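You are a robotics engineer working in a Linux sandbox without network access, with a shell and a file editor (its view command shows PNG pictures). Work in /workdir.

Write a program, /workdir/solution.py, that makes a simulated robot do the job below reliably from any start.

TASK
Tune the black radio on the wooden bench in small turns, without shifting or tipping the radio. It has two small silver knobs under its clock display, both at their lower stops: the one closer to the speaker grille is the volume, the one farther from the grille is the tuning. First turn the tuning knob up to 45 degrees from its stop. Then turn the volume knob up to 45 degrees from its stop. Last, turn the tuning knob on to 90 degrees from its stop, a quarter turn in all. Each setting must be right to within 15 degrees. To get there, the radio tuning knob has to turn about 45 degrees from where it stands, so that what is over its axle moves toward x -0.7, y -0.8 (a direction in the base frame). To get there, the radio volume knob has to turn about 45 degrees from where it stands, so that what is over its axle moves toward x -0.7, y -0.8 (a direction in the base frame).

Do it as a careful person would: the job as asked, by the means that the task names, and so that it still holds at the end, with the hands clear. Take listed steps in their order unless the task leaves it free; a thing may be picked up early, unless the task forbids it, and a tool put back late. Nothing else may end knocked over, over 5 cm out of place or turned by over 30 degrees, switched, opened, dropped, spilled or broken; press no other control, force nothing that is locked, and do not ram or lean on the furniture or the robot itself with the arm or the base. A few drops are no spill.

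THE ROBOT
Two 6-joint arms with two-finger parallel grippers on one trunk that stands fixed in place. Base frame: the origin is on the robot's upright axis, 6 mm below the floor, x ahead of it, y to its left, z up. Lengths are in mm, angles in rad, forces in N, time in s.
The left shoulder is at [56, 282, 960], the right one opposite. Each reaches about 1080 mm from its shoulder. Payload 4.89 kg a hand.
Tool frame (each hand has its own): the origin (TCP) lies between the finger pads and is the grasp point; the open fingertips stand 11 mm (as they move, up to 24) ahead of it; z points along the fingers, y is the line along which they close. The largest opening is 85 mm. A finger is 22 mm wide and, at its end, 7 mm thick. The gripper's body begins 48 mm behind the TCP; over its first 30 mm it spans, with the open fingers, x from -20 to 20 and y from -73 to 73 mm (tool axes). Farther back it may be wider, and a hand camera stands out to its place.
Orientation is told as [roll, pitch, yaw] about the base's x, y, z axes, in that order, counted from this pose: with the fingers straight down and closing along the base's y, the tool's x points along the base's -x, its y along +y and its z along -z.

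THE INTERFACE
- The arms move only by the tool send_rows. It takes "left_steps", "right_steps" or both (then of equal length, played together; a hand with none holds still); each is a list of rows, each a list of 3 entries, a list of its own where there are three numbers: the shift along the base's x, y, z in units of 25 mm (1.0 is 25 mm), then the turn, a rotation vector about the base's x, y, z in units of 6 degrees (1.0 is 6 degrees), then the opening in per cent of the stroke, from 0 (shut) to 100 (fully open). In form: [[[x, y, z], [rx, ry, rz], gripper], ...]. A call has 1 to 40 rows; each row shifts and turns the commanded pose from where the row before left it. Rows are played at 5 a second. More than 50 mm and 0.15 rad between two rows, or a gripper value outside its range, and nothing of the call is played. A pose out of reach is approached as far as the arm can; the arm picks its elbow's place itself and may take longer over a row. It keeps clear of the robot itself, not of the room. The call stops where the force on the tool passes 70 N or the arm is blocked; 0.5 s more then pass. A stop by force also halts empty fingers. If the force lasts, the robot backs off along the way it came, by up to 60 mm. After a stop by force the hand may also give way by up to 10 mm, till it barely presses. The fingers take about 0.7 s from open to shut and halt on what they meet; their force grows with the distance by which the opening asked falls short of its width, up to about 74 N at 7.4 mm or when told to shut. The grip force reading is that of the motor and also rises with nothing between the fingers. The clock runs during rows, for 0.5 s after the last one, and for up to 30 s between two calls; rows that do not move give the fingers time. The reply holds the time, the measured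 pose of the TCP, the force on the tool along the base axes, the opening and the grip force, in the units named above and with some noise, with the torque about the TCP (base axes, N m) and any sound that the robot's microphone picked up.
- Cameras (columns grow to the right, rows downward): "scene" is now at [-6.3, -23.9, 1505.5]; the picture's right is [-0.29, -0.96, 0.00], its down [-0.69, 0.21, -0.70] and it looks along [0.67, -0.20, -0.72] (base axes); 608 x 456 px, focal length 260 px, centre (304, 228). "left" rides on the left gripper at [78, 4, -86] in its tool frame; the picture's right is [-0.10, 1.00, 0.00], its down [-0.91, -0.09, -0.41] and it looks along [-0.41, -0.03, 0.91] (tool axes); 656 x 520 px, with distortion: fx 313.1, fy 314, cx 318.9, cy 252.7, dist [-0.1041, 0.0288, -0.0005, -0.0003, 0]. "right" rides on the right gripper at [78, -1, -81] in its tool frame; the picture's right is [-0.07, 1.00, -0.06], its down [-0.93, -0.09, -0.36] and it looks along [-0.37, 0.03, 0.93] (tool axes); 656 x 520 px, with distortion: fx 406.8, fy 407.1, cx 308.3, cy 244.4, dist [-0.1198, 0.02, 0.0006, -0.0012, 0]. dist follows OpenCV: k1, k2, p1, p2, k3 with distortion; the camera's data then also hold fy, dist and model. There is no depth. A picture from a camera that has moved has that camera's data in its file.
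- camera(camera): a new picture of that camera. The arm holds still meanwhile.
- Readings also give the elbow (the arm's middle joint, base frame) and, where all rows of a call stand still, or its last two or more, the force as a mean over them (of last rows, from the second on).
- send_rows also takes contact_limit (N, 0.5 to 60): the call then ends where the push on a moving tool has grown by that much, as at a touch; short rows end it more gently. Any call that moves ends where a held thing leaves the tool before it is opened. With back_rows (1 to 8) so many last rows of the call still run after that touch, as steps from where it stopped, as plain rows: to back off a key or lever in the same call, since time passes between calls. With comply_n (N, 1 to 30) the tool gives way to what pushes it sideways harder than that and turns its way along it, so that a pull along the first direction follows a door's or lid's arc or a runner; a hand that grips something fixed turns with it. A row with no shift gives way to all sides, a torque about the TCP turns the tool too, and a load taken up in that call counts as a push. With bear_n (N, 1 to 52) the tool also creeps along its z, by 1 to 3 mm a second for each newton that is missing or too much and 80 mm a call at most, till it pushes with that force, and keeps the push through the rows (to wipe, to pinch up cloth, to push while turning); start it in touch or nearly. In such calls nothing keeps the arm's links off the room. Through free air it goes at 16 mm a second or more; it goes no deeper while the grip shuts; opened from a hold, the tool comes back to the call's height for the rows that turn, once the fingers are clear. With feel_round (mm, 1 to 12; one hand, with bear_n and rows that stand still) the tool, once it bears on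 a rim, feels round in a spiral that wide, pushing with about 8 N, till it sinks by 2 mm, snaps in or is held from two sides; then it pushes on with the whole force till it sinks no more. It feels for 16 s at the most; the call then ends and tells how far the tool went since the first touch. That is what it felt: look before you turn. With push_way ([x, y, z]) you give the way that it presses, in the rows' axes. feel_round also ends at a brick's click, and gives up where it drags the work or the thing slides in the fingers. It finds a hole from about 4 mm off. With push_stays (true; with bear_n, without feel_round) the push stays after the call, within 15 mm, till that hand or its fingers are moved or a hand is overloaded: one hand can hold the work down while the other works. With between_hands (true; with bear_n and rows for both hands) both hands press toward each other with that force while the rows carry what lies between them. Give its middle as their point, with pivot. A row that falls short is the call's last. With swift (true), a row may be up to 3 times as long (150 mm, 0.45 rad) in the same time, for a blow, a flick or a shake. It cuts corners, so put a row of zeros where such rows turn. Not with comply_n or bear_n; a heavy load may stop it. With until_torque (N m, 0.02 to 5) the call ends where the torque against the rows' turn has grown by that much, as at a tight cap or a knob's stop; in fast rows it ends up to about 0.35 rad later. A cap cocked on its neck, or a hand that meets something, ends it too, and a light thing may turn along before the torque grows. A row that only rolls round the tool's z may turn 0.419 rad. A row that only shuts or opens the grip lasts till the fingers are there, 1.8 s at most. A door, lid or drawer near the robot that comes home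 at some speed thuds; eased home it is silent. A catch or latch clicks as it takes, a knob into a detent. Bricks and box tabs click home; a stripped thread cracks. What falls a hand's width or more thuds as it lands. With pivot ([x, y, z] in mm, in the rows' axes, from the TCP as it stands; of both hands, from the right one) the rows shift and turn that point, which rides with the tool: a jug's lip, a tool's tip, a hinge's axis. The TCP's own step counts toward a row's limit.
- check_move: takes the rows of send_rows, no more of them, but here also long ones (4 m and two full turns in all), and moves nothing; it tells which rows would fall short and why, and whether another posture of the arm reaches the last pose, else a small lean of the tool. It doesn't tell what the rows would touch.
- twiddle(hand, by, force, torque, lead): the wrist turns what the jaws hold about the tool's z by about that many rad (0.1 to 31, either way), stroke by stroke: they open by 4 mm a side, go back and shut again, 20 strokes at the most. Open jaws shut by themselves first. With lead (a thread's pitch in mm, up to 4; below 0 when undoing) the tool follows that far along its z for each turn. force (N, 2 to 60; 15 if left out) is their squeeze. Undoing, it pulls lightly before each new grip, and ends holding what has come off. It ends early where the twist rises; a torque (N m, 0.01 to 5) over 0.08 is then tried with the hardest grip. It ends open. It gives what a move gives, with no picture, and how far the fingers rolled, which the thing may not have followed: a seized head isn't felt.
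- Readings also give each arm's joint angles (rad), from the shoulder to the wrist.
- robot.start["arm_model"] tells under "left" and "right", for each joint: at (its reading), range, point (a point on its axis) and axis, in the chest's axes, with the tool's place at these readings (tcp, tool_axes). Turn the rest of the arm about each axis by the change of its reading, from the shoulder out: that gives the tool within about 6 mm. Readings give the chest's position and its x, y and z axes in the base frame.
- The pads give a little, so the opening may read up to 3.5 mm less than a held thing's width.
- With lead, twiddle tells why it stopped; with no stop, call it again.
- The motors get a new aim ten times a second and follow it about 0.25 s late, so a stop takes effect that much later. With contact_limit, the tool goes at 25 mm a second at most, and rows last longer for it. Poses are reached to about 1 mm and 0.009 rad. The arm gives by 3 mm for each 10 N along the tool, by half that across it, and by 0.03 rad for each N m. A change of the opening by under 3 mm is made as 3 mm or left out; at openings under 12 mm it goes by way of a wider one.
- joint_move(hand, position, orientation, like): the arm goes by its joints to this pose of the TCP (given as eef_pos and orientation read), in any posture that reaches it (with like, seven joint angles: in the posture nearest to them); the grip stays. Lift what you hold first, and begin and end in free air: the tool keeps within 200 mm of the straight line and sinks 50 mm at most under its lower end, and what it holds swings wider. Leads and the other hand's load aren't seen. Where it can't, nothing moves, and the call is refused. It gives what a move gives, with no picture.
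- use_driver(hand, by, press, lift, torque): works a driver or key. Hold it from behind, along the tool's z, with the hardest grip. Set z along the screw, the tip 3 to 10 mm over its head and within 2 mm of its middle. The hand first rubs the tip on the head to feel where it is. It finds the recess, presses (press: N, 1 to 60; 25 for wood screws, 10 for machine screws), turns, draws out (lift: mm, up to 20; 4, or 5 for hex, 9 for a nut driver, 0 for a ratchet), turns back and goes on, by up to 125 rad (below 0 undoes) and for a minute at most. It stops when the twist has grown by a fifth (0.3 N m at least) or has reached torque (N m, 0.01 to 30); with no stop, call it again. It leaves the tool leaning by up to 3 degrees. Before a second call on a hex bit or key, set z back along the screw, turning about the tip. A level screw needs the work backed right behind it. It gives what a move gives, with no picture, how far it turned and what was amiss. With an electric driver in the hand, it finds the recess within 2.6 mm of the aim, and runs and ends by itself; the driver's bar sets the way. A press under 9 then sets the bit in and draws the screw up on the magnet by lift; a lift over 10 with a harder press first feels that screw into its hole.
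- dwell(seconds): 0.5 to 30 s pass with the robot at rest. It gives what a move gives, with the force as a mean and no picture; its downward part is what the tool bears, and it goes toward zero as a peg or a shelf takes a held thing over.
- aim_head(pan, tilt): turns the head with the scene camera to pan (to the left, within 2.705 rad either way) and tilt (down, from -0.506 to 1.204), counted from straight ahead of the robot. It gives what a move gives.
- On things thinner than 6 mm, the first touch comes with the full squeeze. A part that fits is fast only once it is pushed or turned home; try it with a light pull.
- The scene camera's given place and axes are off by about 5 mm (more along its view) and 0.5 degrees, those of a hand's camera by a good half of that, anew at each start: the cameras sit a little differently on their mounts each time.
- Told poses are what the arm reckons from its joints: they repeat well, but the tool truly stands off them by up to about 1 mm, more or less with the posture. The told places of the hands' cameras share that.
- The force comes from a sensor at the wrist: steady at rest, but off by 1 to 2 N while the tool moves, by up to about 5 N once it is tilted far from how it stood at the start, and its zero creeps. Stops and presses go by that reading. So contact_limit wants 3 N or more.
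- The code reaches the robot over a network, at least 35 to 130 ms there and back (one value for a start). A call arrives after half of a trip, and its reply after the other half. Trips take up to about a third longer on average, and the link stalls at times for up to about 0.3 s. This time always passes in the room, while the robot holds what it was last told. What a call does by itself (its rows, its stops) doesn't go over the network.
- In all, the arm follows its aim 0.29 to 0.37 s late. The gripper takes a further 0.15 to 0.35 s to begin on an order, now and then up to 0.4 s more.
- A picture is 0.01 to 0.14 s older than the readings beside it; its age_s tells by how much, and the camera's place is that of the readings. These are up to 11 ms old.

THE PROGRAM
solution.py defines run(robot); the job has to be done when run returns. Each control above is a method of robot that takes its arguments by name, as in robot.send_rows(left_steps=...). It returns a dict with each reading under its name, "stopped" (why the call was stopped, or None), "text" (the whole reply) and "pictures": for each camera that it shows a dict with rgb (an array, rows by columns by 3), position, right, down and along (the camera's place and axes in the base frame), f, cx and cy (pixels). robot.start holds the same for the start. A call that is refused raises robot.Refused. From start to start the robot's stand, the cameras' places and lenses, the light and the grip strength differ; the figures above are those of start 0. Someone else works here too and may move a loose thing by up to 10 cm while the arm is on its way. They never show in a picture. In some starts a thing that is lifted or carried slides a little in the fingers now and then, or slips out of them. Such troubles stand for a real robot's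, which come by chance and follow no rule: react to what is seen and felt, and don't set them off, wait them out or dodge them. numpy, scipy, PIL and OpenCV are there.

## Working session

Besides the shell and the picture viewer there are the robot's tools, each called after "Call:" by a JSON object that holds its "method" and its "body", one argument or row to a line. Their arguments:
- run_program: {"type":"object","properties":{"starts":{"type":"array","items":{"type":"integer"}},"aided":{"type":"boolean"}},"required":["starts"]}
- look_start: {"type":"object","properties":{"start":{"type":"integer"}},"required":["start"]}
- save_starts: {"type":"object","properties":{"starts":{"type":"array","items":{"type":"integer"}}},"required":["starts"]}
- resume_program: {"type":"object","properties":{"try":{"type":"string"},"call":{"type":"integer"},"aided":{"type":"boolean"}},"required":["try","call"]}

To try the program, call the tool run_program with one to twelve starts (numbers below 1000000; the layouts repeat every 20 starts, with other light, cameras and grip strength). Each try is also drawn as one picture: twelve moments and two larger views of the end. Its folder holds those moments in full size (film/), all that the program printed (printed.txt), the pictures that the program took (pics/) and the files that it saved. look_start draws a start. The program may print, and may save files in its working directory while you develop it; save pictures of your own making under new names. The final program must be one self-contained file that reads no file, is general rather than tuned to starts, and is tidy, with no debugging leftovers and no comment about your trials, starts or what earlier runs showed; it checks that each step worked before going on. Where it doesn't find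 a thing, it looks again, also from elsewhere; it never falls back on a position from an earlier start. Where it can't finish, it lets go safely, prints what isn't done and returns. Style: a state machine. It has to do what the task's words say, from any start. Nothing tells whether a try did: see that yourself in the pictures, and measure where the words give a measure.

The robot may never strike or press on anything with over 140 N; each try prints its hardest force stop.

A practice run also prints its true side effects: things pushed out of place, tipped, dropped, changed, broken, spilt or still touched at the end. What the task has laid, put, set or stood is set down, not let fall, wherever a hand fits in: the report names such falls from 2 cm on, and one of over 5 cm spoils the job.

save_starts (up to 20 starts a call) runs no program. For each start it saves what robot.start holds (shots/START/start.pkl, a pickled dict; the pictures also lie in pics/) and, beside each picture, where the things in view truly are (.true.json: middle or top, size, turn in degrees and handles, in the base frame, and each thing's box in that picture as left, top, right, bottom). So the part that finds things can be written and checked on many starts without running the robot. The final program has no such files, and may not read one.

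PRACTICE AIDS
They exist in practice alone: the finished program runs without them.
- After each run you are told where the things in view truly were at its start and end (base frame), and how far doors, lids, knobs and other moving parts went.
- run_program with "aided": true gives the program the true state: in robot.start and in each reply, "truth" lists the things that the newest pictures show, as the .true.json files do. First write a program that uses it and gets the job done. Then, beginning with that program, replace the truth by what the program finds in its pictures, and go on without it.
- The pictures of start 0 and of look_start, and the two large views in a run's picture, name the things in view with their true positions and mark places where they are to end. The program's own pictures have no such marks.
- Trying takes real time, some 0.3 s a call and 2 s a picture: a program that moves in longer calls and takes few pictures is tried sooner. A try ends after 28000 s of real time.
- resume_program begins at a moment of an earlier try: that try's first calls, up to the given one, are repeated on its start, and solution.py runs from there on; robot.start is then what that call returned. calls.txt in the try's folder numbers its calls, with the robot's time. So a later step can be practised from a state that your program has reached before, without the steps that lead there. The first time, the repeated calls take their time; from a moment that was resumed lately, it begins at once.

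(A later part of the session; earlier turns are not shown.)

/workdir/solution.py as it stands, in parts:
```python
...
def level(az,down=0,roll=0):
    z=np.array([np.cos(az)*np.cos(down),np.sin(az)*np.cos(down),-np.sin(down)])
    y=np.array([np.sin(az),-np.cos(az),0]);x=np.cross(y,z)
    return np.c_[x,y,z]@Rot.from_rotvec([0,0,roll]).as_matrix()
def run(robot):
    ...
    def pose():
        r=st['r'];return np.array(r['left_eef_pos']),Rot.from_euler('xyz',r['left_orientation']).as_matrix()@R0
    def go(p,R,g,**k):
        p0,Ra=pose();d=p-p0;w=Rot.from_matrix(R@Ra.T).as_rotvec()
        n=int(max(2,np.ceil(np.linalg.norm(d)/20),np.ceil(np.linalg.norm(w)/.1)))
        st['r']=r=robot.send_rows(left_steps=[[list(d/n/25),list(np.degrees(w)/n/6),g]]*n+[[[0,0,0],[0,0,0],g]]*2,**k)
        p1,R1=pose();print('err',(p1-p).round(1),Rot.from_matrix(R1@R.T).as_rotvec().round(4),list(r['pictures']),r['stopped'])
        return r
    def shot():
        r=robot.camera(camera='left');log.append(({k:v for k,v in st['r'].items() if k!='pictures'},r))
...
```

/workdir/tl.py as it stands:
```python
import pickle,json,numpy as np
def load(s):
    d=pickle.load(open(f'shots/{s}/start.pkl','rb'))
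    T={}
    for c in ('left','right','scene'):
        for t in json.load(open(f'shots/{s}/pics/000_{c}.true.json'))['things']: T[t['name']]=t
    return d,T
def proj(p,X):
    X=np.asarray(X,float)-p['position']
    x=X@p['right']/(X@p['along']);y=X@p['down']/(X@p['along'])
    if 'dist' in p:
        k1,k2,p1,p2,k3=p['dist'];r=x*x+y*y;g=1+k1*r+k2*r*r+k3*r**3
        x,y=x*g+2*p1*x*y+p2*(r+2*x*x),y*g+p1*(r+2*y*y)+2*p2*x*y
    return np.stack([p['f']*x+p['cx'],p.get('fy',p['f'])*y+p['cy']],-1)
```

View /workdir/pics/r.png

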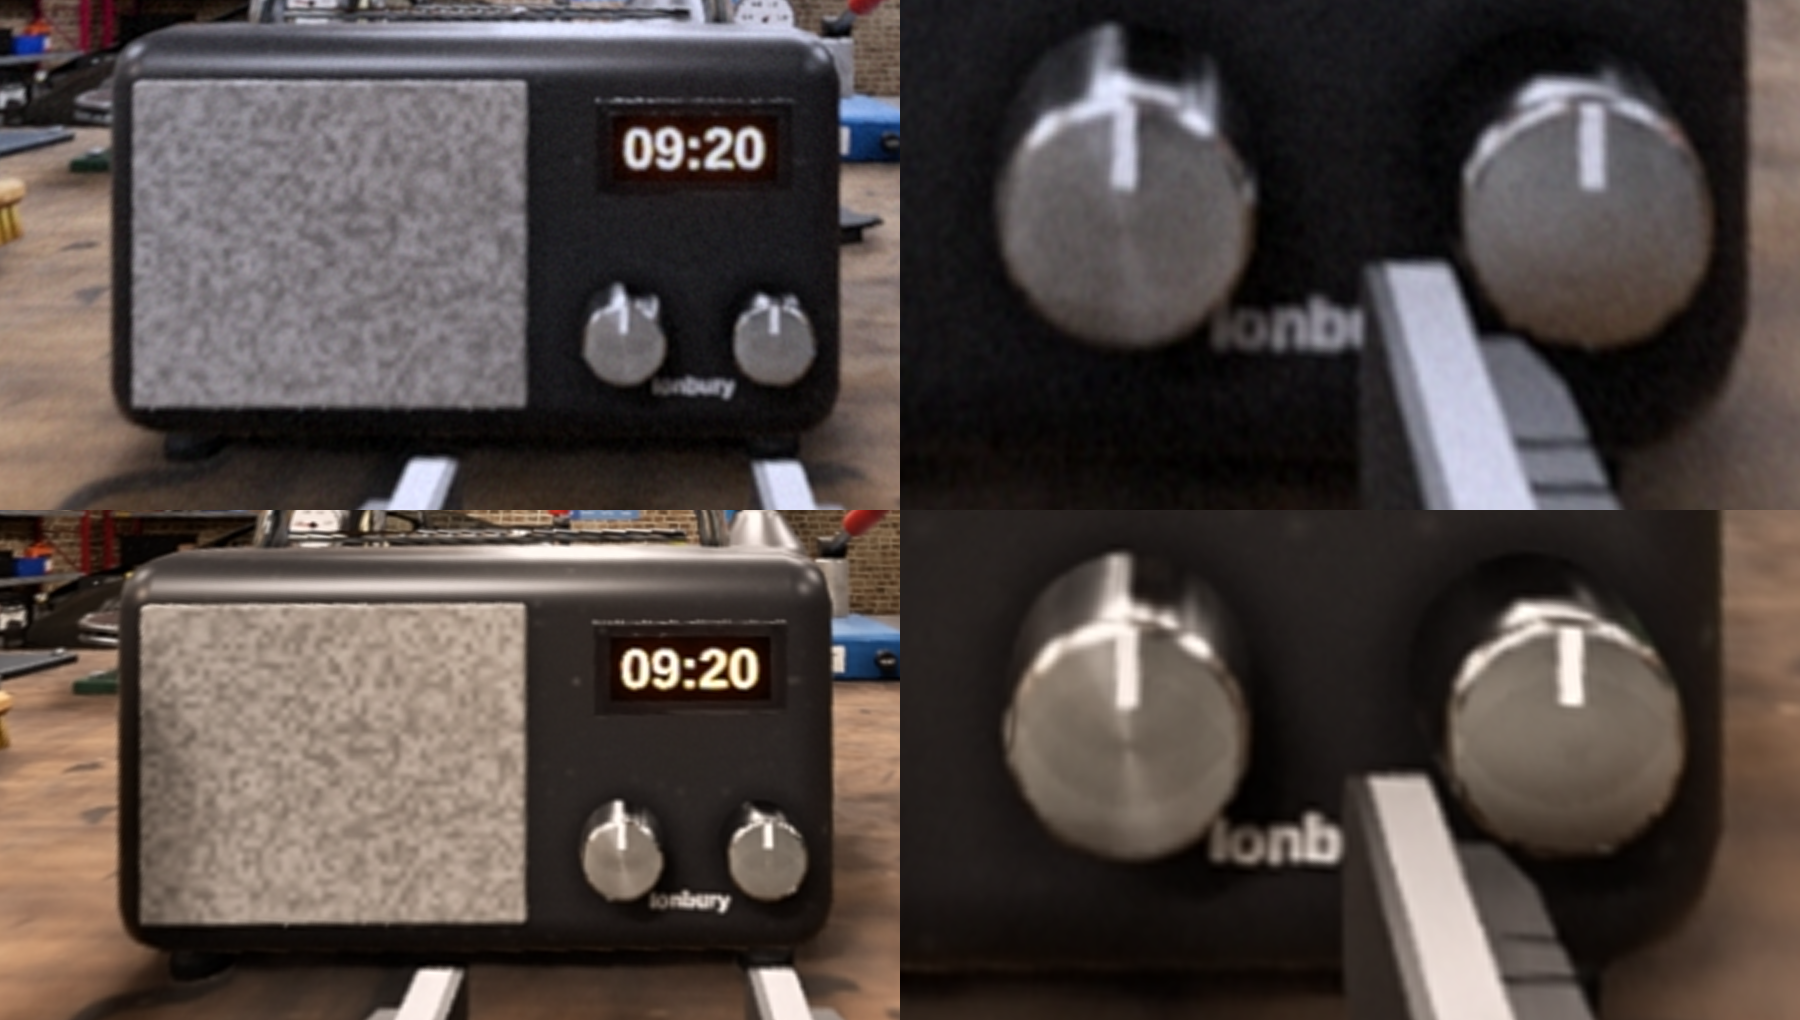

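```bash
cd /workdir; python3 - <<'E'
s=open('solution.py').read()
i=s.index("    shot()\n")
s=s[:i]+'''    shot()
    M=(K+V)/2+a*8;rt=np.array([a[1],-a[0],0])
    P=M-rt*50+up*25
    for dist,yaw,dn,roll in ((150,0,0.05,0),(140,.35,0.1,.7),(140,0,.5,0),(140,-.35,0.1,-.7),(140,-.35,.1,.7),(140,.35,.1,-.7)):
        R=level(az+yaw,dn,roll);go(P-R[:,2]*dist,R,100);shot()
    go(K-a*65,level(az,0,-.4),42);shot()
    go(V-a*65,level(az,0,-.4),42);shot()
    go(V-a*65,level(az,0,.4),42);shot()
    pickle.dump((T,log),open('log.pkl','wb'))
'''
s=s.replace("print('err'","('err'")
open('solution.py','w').write(s)
E
```

```text
(no output)
```

Call:
{"method": "run_program", "body": {
  "starts": [0,16,5,10,17,14],
  "aided": true
}}

```text
start 0: the program ran to its end; ended at 30 s after 20 calls; force stops 0; side effects: none; picture: runs/004_start0/film.png
truly, at the start (base frame, mm): radio tuning knob middle [853.0, -40.0, 942.0], turned to 0.0 degrees (shut 0.0, open 270.0); radio volume knob middle [884.0, -4.0, 942.0], turned to 0.0 degrees (shut 0.0, open 270.0); rust off can middle [823.0, -193.0, 983.0], turned 107.0 degrees; paste brush middle [803.0, -388.0, 892.0], turned -118.0 degrees; radio middle [956.0, 1.0, 982.0], turned -131.0 degrees
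truly, at the end (base frame, mm): radio tuning knob middle [853.0, -40.0, 942.0], turned to 0.0 degrees (shut 0.0, open 270.0); radio volume knob middle [884.0, -4.0, 942.0], turned to 0.0 degrees (shut 0.0, open 270.0); radio middle [956.0, 1.0, 982.0], turned -131.0 degrees; rust off can middle [823.0, -193.0, 983.0], turned 107.0 degrees; contact can middle [994.0, -130.0, 983.0], turned 143.0 degrees; brake pad middle [1019.0, -266.0, 894.0], turned -131.0 degrees; paste brush middle [803.0, -388.0, 892.0], turned -118.0 degrees
truly, parts that move: radio tuning knob turns from 0 (shut) to 270 (open) degrees: 0 at the start, 0 to 0 on the way, 0 at the end; radio volume knob turns from 0 (shut) to 270 (open) degrees: 0 at the start, 0 to 0 on the way, 0 at the end
<frozen runpy>:88: UserWarning: Gimbal lock detected. Setting third angle to zero since it is not possible to uniquely determine all angles.

start 16: the program ran to its end; ended at 31 s after 20 calls; force stops 0; side effects: none; picture: runs/004_start16/film.png
truly, at the start (base frame, mm): radio tuning knob middle [835.0, 49.0, 933.0], turned to 0.0 degrees (shut 0.0, open 270.0); radio volume knob middle [865.0, 85.0, 933.0], turned to 0.0 degrees (shut 0.0, open 270.0); oil filter box middle [814.0, -149.0, 932.0], turned -104.0 degrees; paste brush middle [827.0, -287.0, 884.0], turned -146.0 degrees; rust off can middle [963.0, 272.0, 972.0], turned -145.0 degrees; radio middle [938.0, 91.0, 973.0], turned -130.0 degrees; rust off can middle [959.0, -98.0, 972.0], turned -163.0 degrees
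truly, at the end (base frame, mm): radio tuning knob middle [835.0, 49.0, 933.0], turned to 0.0 degrees (shut 0.0, open 270.0); radio volume knob middle [865.0, 85.0, 933.0], turned to 0.0 degrees (shut 0.0, open 270.0); radio middle [938.0, 91.0, 973.0], turned -130.0 degrees; rust off can middle [963.0, 272.0, 972.0], turned -145.0 degrees; rust off can middle [959.0, -98.0, 972.0], turned -163.0 degrees; oil filter box middle [814.0, -149.0, 932.0], turned -104.0 degrees; brake pad middle [1084.0, 30.0, 885.0], turned -136.0 degrees; brake pad middle [1048.0, -111.0, 885.0], turned -116.0 degrees; paste brush middle [827.0, -287.0, 884.0], turned -146.0 degrees
truly, parts that move: radio tuning knob turns from 0 (shut) to 270 (open) degrees: 0 at the start, 0 to 0 on the way, 0 at the end; radio volume knob turns from 0 (shut) to 270 (open) degrees: 0 at the start, 0 to 0 on the way, 0 at the end
<frozen runpy>:88: UserWarning: Gimbal lock detected. Setting third angle to zero since it is not possible to uniquely determine all angles.

start 5: the program ran to its end; ended at 31 s after 20 calls; force stops 0; side effects: none; picture: runs/004_start5/film.png
truly, at the start (base frame, mm): radio tuning knob middle [892.0, -88.0, 928.0], turned to 0.0 degrees (shut 0.0, open 270.0); radio volume knob middle [926.0, -55.0, 928.0], turned to 0.0 degrees (shut 0.0, open 270.0); coil spring middle [720.0, -250.0, 1022.0], turned -61.0 degrees; paste brush middle [817.0, -400.0, 879.0], turned -93.0 degrees; combination spanner middle [462.0, -393.0, 734.0], turned -138.0 degrees; combination spanner middle [493.0, -425.0, 734.0], turned -136.0 degrees; combination spanner middle [435.0, -365.0, 733.0], turned -137.0 degrees; hand paste tin middle [914.0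, -284.0, 927.0], turned -129.0 degrees; brake bench first drawer middle [594.0, -530.0, 751.0], slid to 109.5 (shut 0.0, open 568.0); brake disc middle [731.0, -660.0, 893.0], turned -145.0 degrees
truly, at the end (base frame, mm): radio tuning knob middle [892.0, -88.0, 928.0], turned to 0.0 degrees (shut 0.0, open 270.0); radio volume knob middle [926.0, -55.0, 928.0], turned to 0.0 degrees (shut 0.0, open 270.0); radio middle [999.0, -56.0, 968.0], turned -136.0 degrees; coil spring middle [720.0, -250.0, 1022.0], turned -61.0 degrees; hand paste tin middle [914.0, -284.0, 927.0], turned -129.0 degrees; paste brush middle [817.0, -400.0, 879.0], turned -93.0 degrees; combination spanner middle [462.0, -393.0, 734.0], turned -138.0 degrees; combination spanner middle [493.0, -425.0, 734.0], turned -136.0 degrees; combination spanner middle [435.0, -365.0, 733.0], turned -137.0 degrees; brake pad middle [1067.0, -338.0, 880.0], turned -93.0 degrees; brake bench first drawer middle [594.0, -530.0, 751.0], slid to 109.5 (shut 0.0, open 568.0); brake disc middle [731.0, -660.0, 893.0], turned -145.0 degrees; worn brake pad middle [1203.0, -318.0, 876.0], turned -75.0 degrees
truly, parts that move: radio tuning knob turns from 0 (shut) to 270 (open) degrees: 0 at the start, 0 to 0 on the way, 0 at the end; radio volume knob turns from 0 (shut) to 270 (open) degrees: 0 at the start, 0 to 0 on the way, 0 at the end; brake bench first drawer slides from 0 (shut) to 568 (open) mm: 109.5 at the start, 109.5 to 109.5 on the way, 109.5 at the end
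<frozen runpy>:88: UserWarning: Gimbal lock detected. Setting third angle to zero since it is not possible to uniquely determine all angles.

start 10: the program ran to its end; ended at 31 s after 20 calls; force stops 0; side effects: none; picture: runs/004_start10/film.png
truly, at the start (base frame, mm): radio tuning knob middle [835.0, 52.0, 936.0], turned to 0.0 degrees (shut 0.0, open 270.0); radio volume knob middle [866.0, 88.0, 936.0], turned to 0.0 degrees (shut 0.0, open 270.0); brake fluid bottle middle [698.0, -99.0, 962.0], turned -172.0 degrees; paste brush middle [846.0, -331.0, 887.0], turned -169.0 degrees
truly, at the end (base frame, mm): radio tuning knob middle [835.0, 52.0, 936.0], turned to 0.0 degrees (shut 0.0, open 270.0); radio volume knob middle [866.0, 88.0, 936.0], turned to 0.0 degrees (shut 0.0, open 270.0); radio middle [938.0, 94.0, 976.0], turned -130.0 degrees; chassis black can middle [1002.0, 0.0, 974.0], turned 141.0 degrees; brake fluid bottle middle [698.0, -99.0, 962.0], turned -172.0 degrees; brake pad middle [979.0, -123.0, 888.0], turned -108.0 degrees; paste brush middle [846.0, -331.0, 887.0], turned -169.0 degrees; worn brake pad middle [1214.0, -41.0, 884.0], turned -118.0 degrees
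truly, parts that move: radio tuning knob turns from 0 (shut) to 270 (open) degrees: 0 at the start, 0 to 0 on the way, 0 at the end; radio volume knob turns from 0 (shut) to 270 (open) degrees: 0 at the start, 0 to 0 on the way, 0 at the end
<frozen runpy>:88: UserWarning: Gimbal lock detected. Setting third angle to zero since it is not possible to uniquely determine all angles.

start 17: the program ran to its end; ended at 31 s after 20 calls; force stops 0; side effects: none; picture: runs/004_start17/film.png
truly, at the start (base frame, mm): radio tuning knob middle [827.0, -156.0, 929.0], turned to 0.0 degrees (shut 0.0, open 270.0); radio volume knob middle [863.0, -126.0, 929.0], turned to 0.0 degrees (shut 0.0, open 270.0); oil can middle [638.0, -366.0, 966.0], turned -98.0 degrees
truly, at the end (base frame, mm): radio tuning knob middle [827.0, -156.0, 929.0], turned to 0.0 degrees (shut 0.0, open 270.0); radio volume knob middle [863.0, -126.0, 929.0], turned to 0.0 degrees (shut 0.0, open 270.0); radio middle [936.0, -132.0, 969.0], turned -140.0 degrees; paint tin middle [874.0, -361.0, 923.0], turned -59.0 degrees; oil can middle [638.0, -366.0, 966.0], turned -98.0 degrees; brake pad middle [1016.0, -377.0, 881.0], turned -87.0 degrees; paste brush middle [839.0, -455.0, 880.0], turned 168.0 degrees; brake pad middle [1153.0, -280.0, 881.0], turned -171.0 degrees
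truly, parts that move: radio tuning knob turns from 0 (shut) to 270 (open) degrees: 0 at the start, 0 to 0 on the way, 0 at the end; radio volume knob turns from 0 (shut) to 270 (open) degrees: 0 at the start, 0 to 0 on the way, 0 at the end
<frozen runpy>:88: UserWarning: Gimbal lock detected. Setting third angle to zero since it is not possible to uniquely determine all angles.

start 14: the program ran to its end; ended at 30 s after 20 calls; force stops 0; side effects: none; picture: runs/004_start14/film.png
truly, at the start (base frame, mm): radio tuning knob middle [861.0, -59.0, 944.0], turned to 0.0 degrees (shut 0.0, open 270.0); radio volume knob middle [895.0, -27.0, 944.0], turned to 0.0 degrees (shut 0.0, open 270.0); bath fluid bottle middle [689.0, -220.0, 971.0], turned -59.0 degrees; paste brush middle [810.0, -359.0, 895.0], turned -95.0 degrees
truly, at the end (base frame, mm): radio tuning knob middle [861.0, -59.0, 944.0], turned to 0.0 degrees (shut 0.0, open 270.0); radio volume knob middle [895.0, -27.0, 944.0], turned to 0.0 degrees (shut 0.0, open 270.0); radio middle [968.0, -30.0, 985.0], turned -138.0 degrees; paste tin middle [1056.0, -128.0, 949.0], turned 127.0 degrees; bath fluid bottle middle [689.0, -220.0, 971.0], turned -59.0 degrees; primer can middle [937.0, -243.0, 989.0], turned 143.0 degrees; brake pad middle [1151.0, -177.0, 897.0], turned -121.0 degrees; brake pad middle [1038.0, -300.0, 897.0], turned -90.0 degrees; paste brush middle [810.0, -359.0, 895.0], turned -95.0 degrees
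truly, parts that move: radio tuning knob turns from 0 (shut) to 270 (open) degrees: 0 at the start, 0 to 0 on the way, 0 at the end; radio volume knob turns from 0 (shut) to 270 (open) degrees: 0 at the start, 0 to 0 on the way, 0 at the end
<frozen runpy>:88: UserWarning: Gimbal lock detected. Setting third angle to zero since it is not possible to uniquely determine all angles.
```

```bash
cd /workdir; python3 -c "
import pickle
from PIL import Image
im=Image.new('RGB',(328*5,260*4))
for r,s in enumerate((5,14)):
  T,log=pickle.load(open(f'runs/004_start{s}/log.pkl','rb'))
  for i in range(10): im.paste(Image.fromarray(log[i][1]['pictures']['left']['rgb']).resize((328,260)),(328*(i%5),260*(i//5+2*r)))
im.save('pics/e.png')
"
```

```text
(no output)
```

View /workdir/pics/e.png

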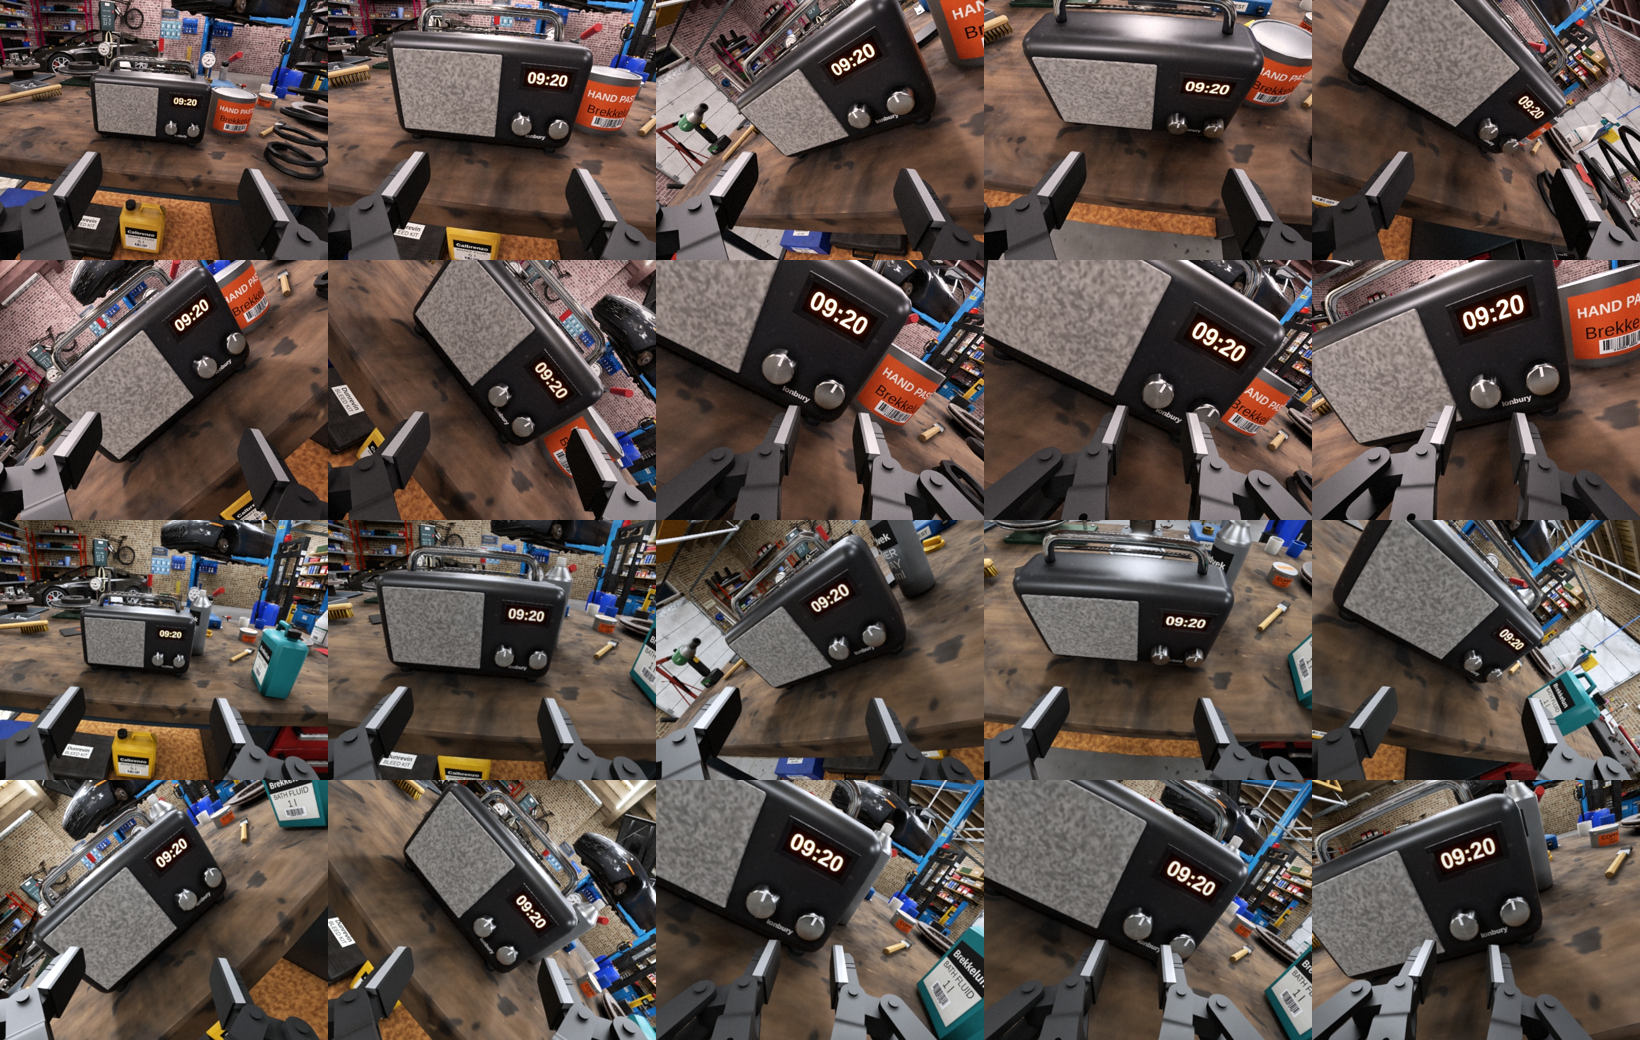

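```bash
cd /workdir; cat > ba.py <<'E'
import pickle,cv2,sys,numpy as np
from tl import proj
from scipy.spatial.transform import Rotation as Rot
from scipy.optimize import least_squares
from scipy.ndimage import map_coordinates,gaussian_filter1d
np.set_printoptions(precision=2,suppress=True,linewidth=170)
def cam(p,m):
    A=np.c_[p['right'],p['down'],p['along']];q=dict(p);q['position']=p['position']+A@m[:3]
    B=A@Rot.from_rotvec(m[3:6]/100).as_matrix();q['right'],q['down'],q['along']=B.T
    q['f']=p['f']*(1+m[6]/100);q['fy']=p['fy']*(1+m[6]/100);q['cx']=p['cx']+m[7];q['cy']=p['cy']+m[8];return q
def world(x,L):
    a=x[3]/100;return x[:3]+L@np.array([[np.sin(a),-np.cos(a),0],[0,0,1],[-np.cos(a),-np.sin(a),0]])
def model(g):
    l,r,b,t,h,sp,rad=g;P=[];N=[]
    for s in np.linspace(.05,.95,25):
        P+=[[l,b+s*(t-b),-h],[r,b+s*(t-b),-h],[l+s*(r-l),b,-h],[l+s*(r-l),t,-h]];N+=[[-1,0,0],[1,0,0],[0,-1,0],[0,1,0]]
    for c in(-sp/2,sp/2):
        for a in np.radians(np.linspace(175,365,25)):
            P.append([c+rad*np.cos(a),rad*np.sin(a),0]);N.append([np.cos(a),np.sin(a),0])
    return np.array(P),np.array(N,float)
def fit(pics,x,free,ranges=(6,4,2,1.5)):
    G=[cv2.GaussianBlur(p['rgb'].astype(np.float32).mean(2),(0,0),.7) for p in pics]
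    for rg in ranges:
        P,N=model(x[13:]);obs=[];ts=np.arange(-rg,rg+.01,.1)
        for p,g in zip(pics,G):
            c=cam(p,x[4:13]);uv=proj(c,world(x,P[:,None]+ts[None,:,None]*N[:,None]))
            I=map_coordinates(g,[uv[...,1],uv[...,0]],order=3,mode='nearest');D=-gaussian_filter1d(I,2,axis=1,order=1,mode='nearest')
            j=D.argmax(1);i=np.arange(len(P));e=uv[i,j]
            ok=(j>0)&(j<len(ts)-1)&(e[:,0]>4)&(e[:,0]<651)&(e[:,1]>4)&(e[:,1]<515)&(D[i,j]>.6)
            tg=proj(c,world(x,P+np.cross(N,[0,0,1])))-proj(c,world(x,P));n=np.c_[tg[:,1],-tg[:,0]];n/=np.linalg.norm(n,axis=1)[:,None]
            obs.append((e,n,ok))
        def res(y,split=False):
            z=x.copy();z[free]=y;P,_=model(z[13:]);W=world(z,P)
            r=[(((proj(cam(p,z[4:13]),W)-e)*n).sum(1))[ok] for p,(e,n,ok) in zip(pics,obs)]
            return r if split else np.concatenate(r+[z[4:7]/6,z[7:10]/1])
        s=least_squares(res,x[free],loss='cauchy',f_scale=.5);x=x.copy();x[free]=s.x
    return x,[np.median(abs(r)) for r in res(s.x,True)]
def data(s,run='004'):
    T,log=pickle.load(open(f'runs/{run}_start{s}/log.pkl','rb'))
    k=T['radio tuning knob'];v=T['radio volume knob'];a=np.array(k['axis']);a/=np.linalg.norm(a)
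    M=(np.array(k['pivot'])+v['pivot']+k['centre']+v['centre']+k['handles'][0]+v['handles'][0])/6+a*(7.5+9.5)/3
    return M,a,[l[1]['pictures']['left'] for l in log]
if __name__=='__main__':
  for mode in (0,1):
    for s in (0,16,5,10,17,14):
        M,a,pics=data(s);az=np.arctan2(a[1],a[0])
        x=np.r_[M-a*14,az*100,np.zeros(9),-184,-54,-25,81,13,47,12]
        base=list(range(10))
        x,_=fit(pics[:7],x,base,(7,5))
        x,r=fit(pics,x,base+list(range(13,20))+([10,11,12] if mode else []),(4,2,1.5))
        d=x[:3]-M;print(s,'pos',np.array([d@[a[1],-a[0],0],d[2],-d@a]),'az',round(np.degrees(x[3]/100-az),2),'mount',x[4:13],'geo',x[13:],np.mean(r).round(2))
E
time python3 ba.py; python3 -c "
from tl import *
o=[]
for s in range(20):
    d,T=load(s)
    k=T['radio tuning knob'];v=T['radio volume knob'];a=np.array(k['axis'])
    for k in (k,v): o.append([(np.array(k['pivot'])-k['centre'])@a,(np.array(k['pivot'])-k['handles'][0])@a,np.linalg.norm(np.array(T['radio tuning knob']['centre'])-v['centre'])])
print(np.mean(o,0))"
```

```text
0 pos [ 1.11 -0.37 15.09] az 0.39 mount [ 1.27  1.86  0.17 -0.3  -0.68 -0.42  0.    0.    0.  ] geo [-188.05  -56.29  -27.98   81.44   14.91   47.08   12.63] 0.21
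16 pos [ 1.46 -0.63 15.64] az -0.06 mount [ 0.45  2.24 -7.37  0.26 -0.07  0.36  0.    0.    0.  ] geo [-188.    -56.55  -27.65   81.24   14.3    46.92   12.45] 0.23
5 pos [ 0.45 -0.08 15.17] az 0.35 mount [ 2.55  1.45  1.35 -0.31 -0.24 -0.2   0.    0.    0.  ] geo [-187.92  -56.14  -27.91   81.25   15.3    47.06   12.52] 0.24
10 pos [ 0.44  0.08 15.  ] az 0.45 mount [ 2.26  2.46  1.51 -0.63 -0.03 -0.44  0.    0.    0.  ] geo [-188.01  -56.24  -28.06   81.25   14.99   47.1    12.64] 0.22
17 pos [ 0.25  0.65 15.27] az 0.3 mount [ 2.27 -0.04 -6.37  0.01  0.42 -0.55  0.    0.    0.  ] geo [-187.98  -56.14  -28.     81.36   14.72   47.14   12.73] 0.24
14 pos [ 0.29  1.25 14.76] az 0.51 mount [ 2.11 -1.28 -0.34  0.06  0.14  0.07  0.    0.    0.  ] geo [-188.    -56.05  -27.97   81.51   14.91   47.24   12.67] 0.18
0 pos [ 1.08 -0.42 15.12] az 0.32 mount [ 1.28  1.88 -0.17 -0.14 -0.46 -0.37  0.15  0.74 -0.51] geo [-188.04  -56.3   -27.93   81.49   14.83   47.09   12.63] 0.21
16 pos [ 1.42 -0.65 15.59] az -0.11 mount [ 0.45  2.28 -7.87  0.18  0.12  0.39  0.31  0.62  0.32] geo [-187.82  -56.52  -27.58   81.19   14.21   46.92   12.45] 0.23
5 pos [ 0.42 -0.07 15.19] az 0.35 mount [ 2.54  1.43  1.44 -0.18 -0.3  -0.2   0.01 -0.23 -0.52] geo [-187.91  -56.11  -27.93   81.23   15.31   47.03   12.52] 0.23
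10 pos [ 0.43  0.07 14.99] az 0.43 mount [ 2.28  2.46  1.42 -0.65 -0.02 -0.43  0.05  0.07  0.08] geo [-188.01  -56.23  -28.05   81.25   14.97   47.1    12.64] 0.22
17 pos [ 0.21  0.62 15.27] az 0.26 mount [ 2.3  -0.09 -6.48  0.36  0.54 -0.5   0.12  0.5  -1.37] geo [-187.91  -56.1   -27.94   81.37   14.65   47.08   12.72] 0.25
14 pos [ 0.22  1.21 14.81] az 0.44 mount [ 2.12 -1.24 -0.59  0.37  0.22  0.14  0.18  0.38 -1.14] geo [-187.96  -56.    -27.93   81.53   14.87   47.19   12.65] 0.16
[ 8.4245      9.9285     47.01962921]
real	0m14.263s
user	0m23.935s
sys	0m0.297s
```

```bash
cd /workdir; cat > part1.py <<'E'
"""Set the radio's tuning and volume knobs with the left hand.

The head camera finds the radio. The hand camera then measures it from several
sides, which also tells how that camera truly sits on its bracket. Each knob is
taken from the front and turned in small steps by a roll of the wrist, and its
white pointer is read before the next setting is begun.

Lengths are in mm and angles in rad, but knob settings are in degrees.
"""
import warnings
from dataclasses import dataclass

import cv2
import numpy as np
from scipy.ndimage import gaussian_filter1d, map_coordinates
from scipy.optimize import least_squares, minimize
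from scipy.spatial.transform import Rotation

# The job: each knob's angle from its lower stop, clockwise as seen from the front.
SETTINGS = (("tuning", 45.0), ("volume", 45.0), ("tuning", 90.0))

# The radio's front, in axes (right, up, out) from midway between the knobs' faces.
KNOBS = {"volume": np.array([-23.5, 0.0, 0.0]), "tuning": np.array([23.5, 0.0, 0.0])}
KNOB_RADIUS = 12.6
KNOB_HEIGHT = 15.0
CASE = (-194.0, 42.0, -38.0, 90.0)      # left, right, bottom, top
GRILLE = (-188.0, -56.2, -28.0, 81.3)
DIGITS = (-24.0, 24.0, 52.0, 68.0)
OUT = np.array([0.0, 0.0, 1.0])

# Seeing.
SEARCH_CELL = 4.0           # mm per cell of the coarse search
MIN_LIKENESS = 0.78         # correlation that counts as the radio's front
MIN_SUPPORT = 0.6           # share of the outline in view that must lie on edges
MIN_POINTER_CONTRAST = 8.0  # grey levels


# ---------------------------------------------------------------- seeing

@dataclass(frozen=True)
class Radio:
    """Where the radio stands; heading is the compass angle of the way into its front."""
    origin: np.ndarray
    heading: float
    scale: float = 1.0

    @property
    def axes(self):
        c, s = np.cos(self.heading), np.sin(self.heading)
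        return np.array([[s, 0.0, -c], [-c, 0.0, -s], [0.0, 1.0, 0.0]])

    def to_base(self, points):
        return self.origin + self.scale * np.asarray(points) @ self.axes.T

    def changed(self, change):
        """Shifted by change[:3], turned by change[3] and grown by change[4], if given."""
        growth = change[4] if len(change) > 4 else 0.0
        return Radio(self.origin + change[:3], self.heading + change[3], self.scale + growth)


class View:
    """An undistorted grey picture and its camera.

    A mount is the camera's error: a shift and a rotation vector in its own axes.
    """

    def __init__(self, picture):
        self.position = np.asarray(picture["position"], float)
        self.axes = np.column_stack([picture[name] for name in ("right", "down", "along")])
        self.lens = np.array([[picture["f"], 0.0, picture["cx"]],
                              [0.0, picture.get("fy", picture["f"]), picture["cy"]],
                              [0.0, 0.0, 1.0]])
        grey = np.asarray(picture["rgb"], np.float32).mean(axis=2)
        if "dist" in picture:
            grey = cv2.undistort(grey, self.lens, np.asarray(picture["dist"], float))
        self.grey = cv2.GaussianBlur(grey, (0, 0), 0.6)

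    def project(self, points, mount=None):
        local = (points - self.position) @ self.axes
        if mount is not None:
            local = (local - mount[:3]) @ Rotation.from_rotvec(mount[3:]).as_matrix()
        return (local @ self.lens.T)[..., :2] / np.maximum(local[..., 2:], 1e-3)

    def shows(self, pixels, margin=3):
        size = np.array(self.grey.shape[::-1])
        return ((pixels > margin) & (pixels < size - 1 - margin)).all(axis=-1)

    def sample(self, pixels, order=1):
        return map_coordinates(self.grey, [pixels[..., 1], pixels[..., 0]], order=order, mode="nearest")


def front_pattern():
    """A grid of points on the radio's front, and which of them are bright."""
    u, v = np.meshgrid(np.arange(CASE[0], CASE[1] + 1, SEARCH_CELL),
                       np.arange(CASE[3], CASE[2] - 1, -SEARCH_CELL))
    on_knob = np.any([np.hypot(u - k[0], v - k[1]) < KNOB_RADIUS for k in KNOBS.values()], axis=0)
    bright = on_knob.copy()
    for left, right, bottom, top in (GRILLE, DIGITS):
        bright |= (u > left) & (u < right) & (v > bottom) & (v < top)
    return np.dstack([u, v, np.where(on_knob, 0.0, -KNOB_HEIGHT)]), bright.astype(np.float32)


def front_outline(count=25):
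    """Points on the grille's border and the knobs' lower rims, with normals toward the dark side."""
    left, right, bottom, top = GRILLE
    points, normals = [], []
    for part in np.linspace(0.05, 0.95, count):
        u, v = left + part * (right - left), bottom + part * (top - bottom)
        points += [(a, b, -KNOB_HEIGHT) for a, b in ((left, v), (right, v), (u, bottom), (u, top))]
        normals += [(-1, 0, 0), (1, 0, 0), (0, -1, 0), (0, 1, 0)]
    for centre in KNOBS.values():
        for angle in np.radians(np.linspace(175, 365, count)):
            normals.append(np.array([np.cos(angle), np.sin(angle), 0.0]))
            points.append(centre + KNOB_RADIUS * normals[-1])
    return np.array(points, float), np.array(normals, float)


PATTERN_POINTS, PATTERN = front_pattern()
OUTLINE, OUTLINE_NORMALS = front_outline()


def tone(grey):
    """Brightness on a scale on which glints weigh little."""
    return np.log(grey + 25.0)


def likeness(view, radio):
    """How well the picture correlates with the front's pattern at this pose."""
    pixels = view.project(radio.to_base(PATTERN_POINTS))
    shown = view.shows(pixels)
    if shown.mean() < 0.7:
        return 0.0
    seen, wanted = tone(view.sample(pixels[shown])), PATTERN[shown]
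    return float(np.mean(seen * (wanted - wanted.mean())) / wanted.std() / np.sqrt(seen.var() + 0.01))


def match_on_plane(view, middle, heading, reach):
    """The best match of the pattern on one upright plane, as (score, radio)."""
    right, up, _ = Radio(middle, heading).axes.T
    half = np.array([reach, 0.5 * reach + 100.0])
    corner = middle - half[0] * right + half[1] * up
    to_picture = view.lens @ view.axes.T @ np.column_stack(
        [SEARCH_CELL * right, -SEARCH_CELL * up, corner - view.position])
    flat = tone(cv2.warpPerspective(view.grey, to_picture, tuple(int(n) for n in 2 * half / SEARCH_CELL),
                                    flags=cv2.INTER_LINEAR | cv2.WARP_INVERSE_MAP, borderValue=100))
    flat[::2, ::2] += 0.1  # keeps the correlation defined on blank areas
    _, score, _, (column, row) = cv2.minMaxLoc(cv2.matchTemplate(flat, PATTERN, cv2.TM_CCOEFF_NORMED))
    first = corner + SEARCH_CELL * (column * right - row * up)
    return score, Radio(Radio(first, heading).to_base(-PATTERN_POINTS[0, 0]), heading)


def search_radio(view, centre, reach):
    """Look for the radio's front within reach of centre; give its rough pose, or None."""
    matches = []
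    for heading in np.radians(np.arange(-90, 61, 10)):
        out = Radio(centre, heading).axes @ OUT
        centre_distance = (view.position - centre) @ out
        for distance in np.geomspace(120.0, 1500.0, 44):
            if abs(distance - centre_distance) < reach:
                matches.append(match_on_plane(view, centre + (centre_distance - distance) * out, heading, reach))
    matches.sort(key=lambda match: -match[0])

    steps = np.array([8.0, 8.0, 8.0, 0.08])
    best, best_likeness = None, MIN_LIKENESS
    for _, rough in matches[:6]:
        fit = minimize(lambda x: -likeness(view, rough.changed(x * steps)), np.zeros(4), method="Nelder-Mead",
                       options={"initial_simplex": np.eye(5, 4, -1), "xatol": 0.03, "fatol": 1e-4})
        if -fit.fun > best_likeness:
            best, best_likeness = rough.changed(fit.x * steps), -fit.fun
    return best


def find_edges(view, radio, mount, span):
    """The bright-to-dark edge within span of each outline point: (pixel, normal, in view, found)."""
    offsets = np.arange(-span, span + 0.05, 0.1)
    lines = view.project(radio.to_base(OUTLINE[:, None] + offsets[:, None] * OUTLINE_NORMALS[:, None]), mount)
    fall = -gaussian_filter1d(view.sample(lines, order=3), 2, axis=1, order=1, mode="nearest")
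    steepest = fall.argmax(axis=1)
    pixels = lines[np.arange(len(lines)), steepest]
    along = (view.project(radio.to_base(OUTLINE + np.cross(OUTLINE_NORMALS, OUT)), mount)
             - view.project(radio.to_base(OUTLINE), mount))
    normals = along[:, ::-1] * [1, -1] / np.linalg.norm(along, axis=1, keepdims=True)
    shown = view.shows(lines).all(axis=1)
    found = shown & (steepest > 0) & (steepest < len(offsets) - 1) & (fall.max(axis=1) > 0.5)
    return pixels, normals, shown, found


def fit_radio(views, radio, mount, spans, calibrate=False):
    """Fit the outline to the edges in the views; with calibrate, also the radio's size and the mount.

    Gives (radio, mount), or None where some view doesn't bear the fit out.
    """
    leeway = np.array([10.0] * 3 + [0.05] + ([0.05] + [6.0] * 3 + [0.01] * 3 if calibrate else []))

    def state(x):
        change = x * leeway
        return radio.changed(change[:5]), mount + change[5:] if calibrate else mount

    def misses(x, edges):
        new_radio, new_mount = state(x)
        outline = new_radio.to_base(OUTLINE)
        return [((view.project(outline, new_mount) - pixels) * normals).sum(axis=1)[found]
                for view, (pixels, normals, _, found) in zip(views, edges)]

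    x = np.zeros(len(leeway))
    for span in spans:
        edges = [find_edges(view, *state(x), span) for view in views]
        x = least_squares(lambda y: np.concatenate(misses(y, edges) + [y]), x,
                          loss="cauchy", f_scale=span / 3).x
    for miss, (_, _, shown, _) in zip(misses(x, edges), edges):
        if (np.abs(miss) < 1.2).sum() < MIN_SUPPORT * max(shown.sum(), len(OUTLINE) / 2):
            return None
    return state(x)


def read_pointer(view, radio, mount, knob):
    """The angle of a knob's white pointer in degrees clockwise from straight up, or None."""
    angles = np.arange(-90.0, 270.0)
    radial = np.column_stack([np.sin(np.radians(angles)), np.cos(np.radians(angles)), np.zeros(len(angles))])
    spokes = KNOBS[knob] + np.linspace(4.0, 9.5, 12)[:, None, None] * radial

    def brightness(aside):
        return view.sample(view.project(radio.to_base(spokes + aside * np.cross(radial, OUT)), mount))

    middle = np.mean([brightness(aside) for aside in (-0.7, 0.0, 0.7)], axis=0)
    ridge = (middle - np.maximum(brightness(-2.6), brightness(2.6))).mean(axis=0)
    ridge = gaussian_filter1d(ridge, 2, mode="wrap")
    angle = angles[ridge.argmax()]
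    elsewhere = np.abs((angles - angle + 180) % 360 - 180) > 30
    if ridge.max() < max(MIN_POINTER_CONTRAST, 2 * ridge[elsewhere].max()):
        return None
    return angle
E
cat > t1.py <<'E'
import time,part1 as S
from part1 import *
from tl import load
np.set_printoptions(precision=2,suppress=True,linewidth=170)
S.MIN_LIKENESS=0
for s in range(20):
    d,T=load(s);v=View(d['pictures']['scene']);t=time.time()
    r=search_radio(v,np.array([800,0,950.]),650);t=time.time()-t
    k=T['radio tuning knob'];a=np.array(k['axis']);M=(np.array(k['centre'])+T['radio volume knob']['centre'])/2-a*6.7
    l=likeness(v,r)
    tr=Radio(M,np.arctan2(a[1],a[0]));px=v.project(tr.to_base(PATTERN_POINTS)).reshape(-1,2)
    cv2.fillConvexPoly(v.grey,cv2.convexHull(px.astype(np.int32)),90)
    f=search_radio(v,np.array([800,0,950.]),650)
    print(s,r.origin-M,round(np.degrees(r.heading-tr.heading),1),round(l,3),'false',round(likeness(v,f),3),f.origin,round(t,1))
E
OMP_NUM_THREADS=1 python3 t1.py
```

```text
0 [2.35 7.89 6.79] -0.2 0.825 false 0.721 [1161.47 -243.44 1125.86] 1.1
1 [-14.44   5.44   6.72] -0.1 0.802 false 0.643 [1387.25  214.92 1271.15] 1.0
2 [ -6.71  -5.72 -10.54] -0.8 0.797 false 0.72 [1333.25  103.85 1265.51] 1.0
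3 [-16.25   4.84  14.61] -1.3 0.84 false 0.691 [746.22 -67.16 520.61] 1.1
4 [-7.65  6.27  4.07] -1.2 0.734 false 0.652 [1303.33  -38.66  606.31] 1.0
5 [-1.37 13.39 15.68] -0.6 0.829 false 0.68 [1017.7  -496.2  1123.48] 1.0
6 [-11.58   0.9    8.97] -1.0 0.78 false 0.636 [867.82  40.12 973.34] 1.0
7 [-13.41  -4.44  -4.38] -0.6 0.829 false 0.688 [1018.18 -309.33 1046.41] 1.0
8 [-7.91  2.33 10.08] -1.4 0.803 false 0.647 [871.42  81.1  988.67] 1.0
9 [-4.02  6.66 -6.9 ] -0.9 0.843 false 0.626 [1411.57  174.15 1245.84] 1.0
10 [7.8  0.29 5.73] -0.9 0.801 false 0.667 [1477.93 -473.03  725.67] 1.0
11 [-19.75   4.73   7.86] -1.0 0.825 false 0.667 [ 710.19 -212.03  570.97] 1.0
12 [-4.49 -5.35  4.8 ] -0.9 0.854 false 0.686 [1063.56 -578.28 1019.12] 1.0
13 [-24.98   6.71   4.85] -1.0 0.807 false 0.699 [ 722.98 -160.    593.81] 1.0
14 [-8.09 12.83  7.16] -0.0 0.835 false 0.755 [1510.76  110.11 1241.5 ] 1.1
15 [-1.86  2.09 -1.27] -0.2 0.835 false 0.706 [ 737.03 -161.47  560.61] 1.0
16 [-4.05 -1.25 -5.  ] -0.4 0.845 false 0.701 [760.66 -73.1  574.73] 1.0
17 [-12.56  11.94   1.28] -0.1 0.83 false 0.624 [1153.38  -50.83  840.64] 1.0
18 [-23.25   8.26  18.54] -1.5 0.758 false 0.632 [1441.77  114.01 1281.41] 1.0
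19 [-22.05   0.94   4.7 ] -1.8 0.808 false 0.623 [1317.02   87.78  777.04] 1.0
```

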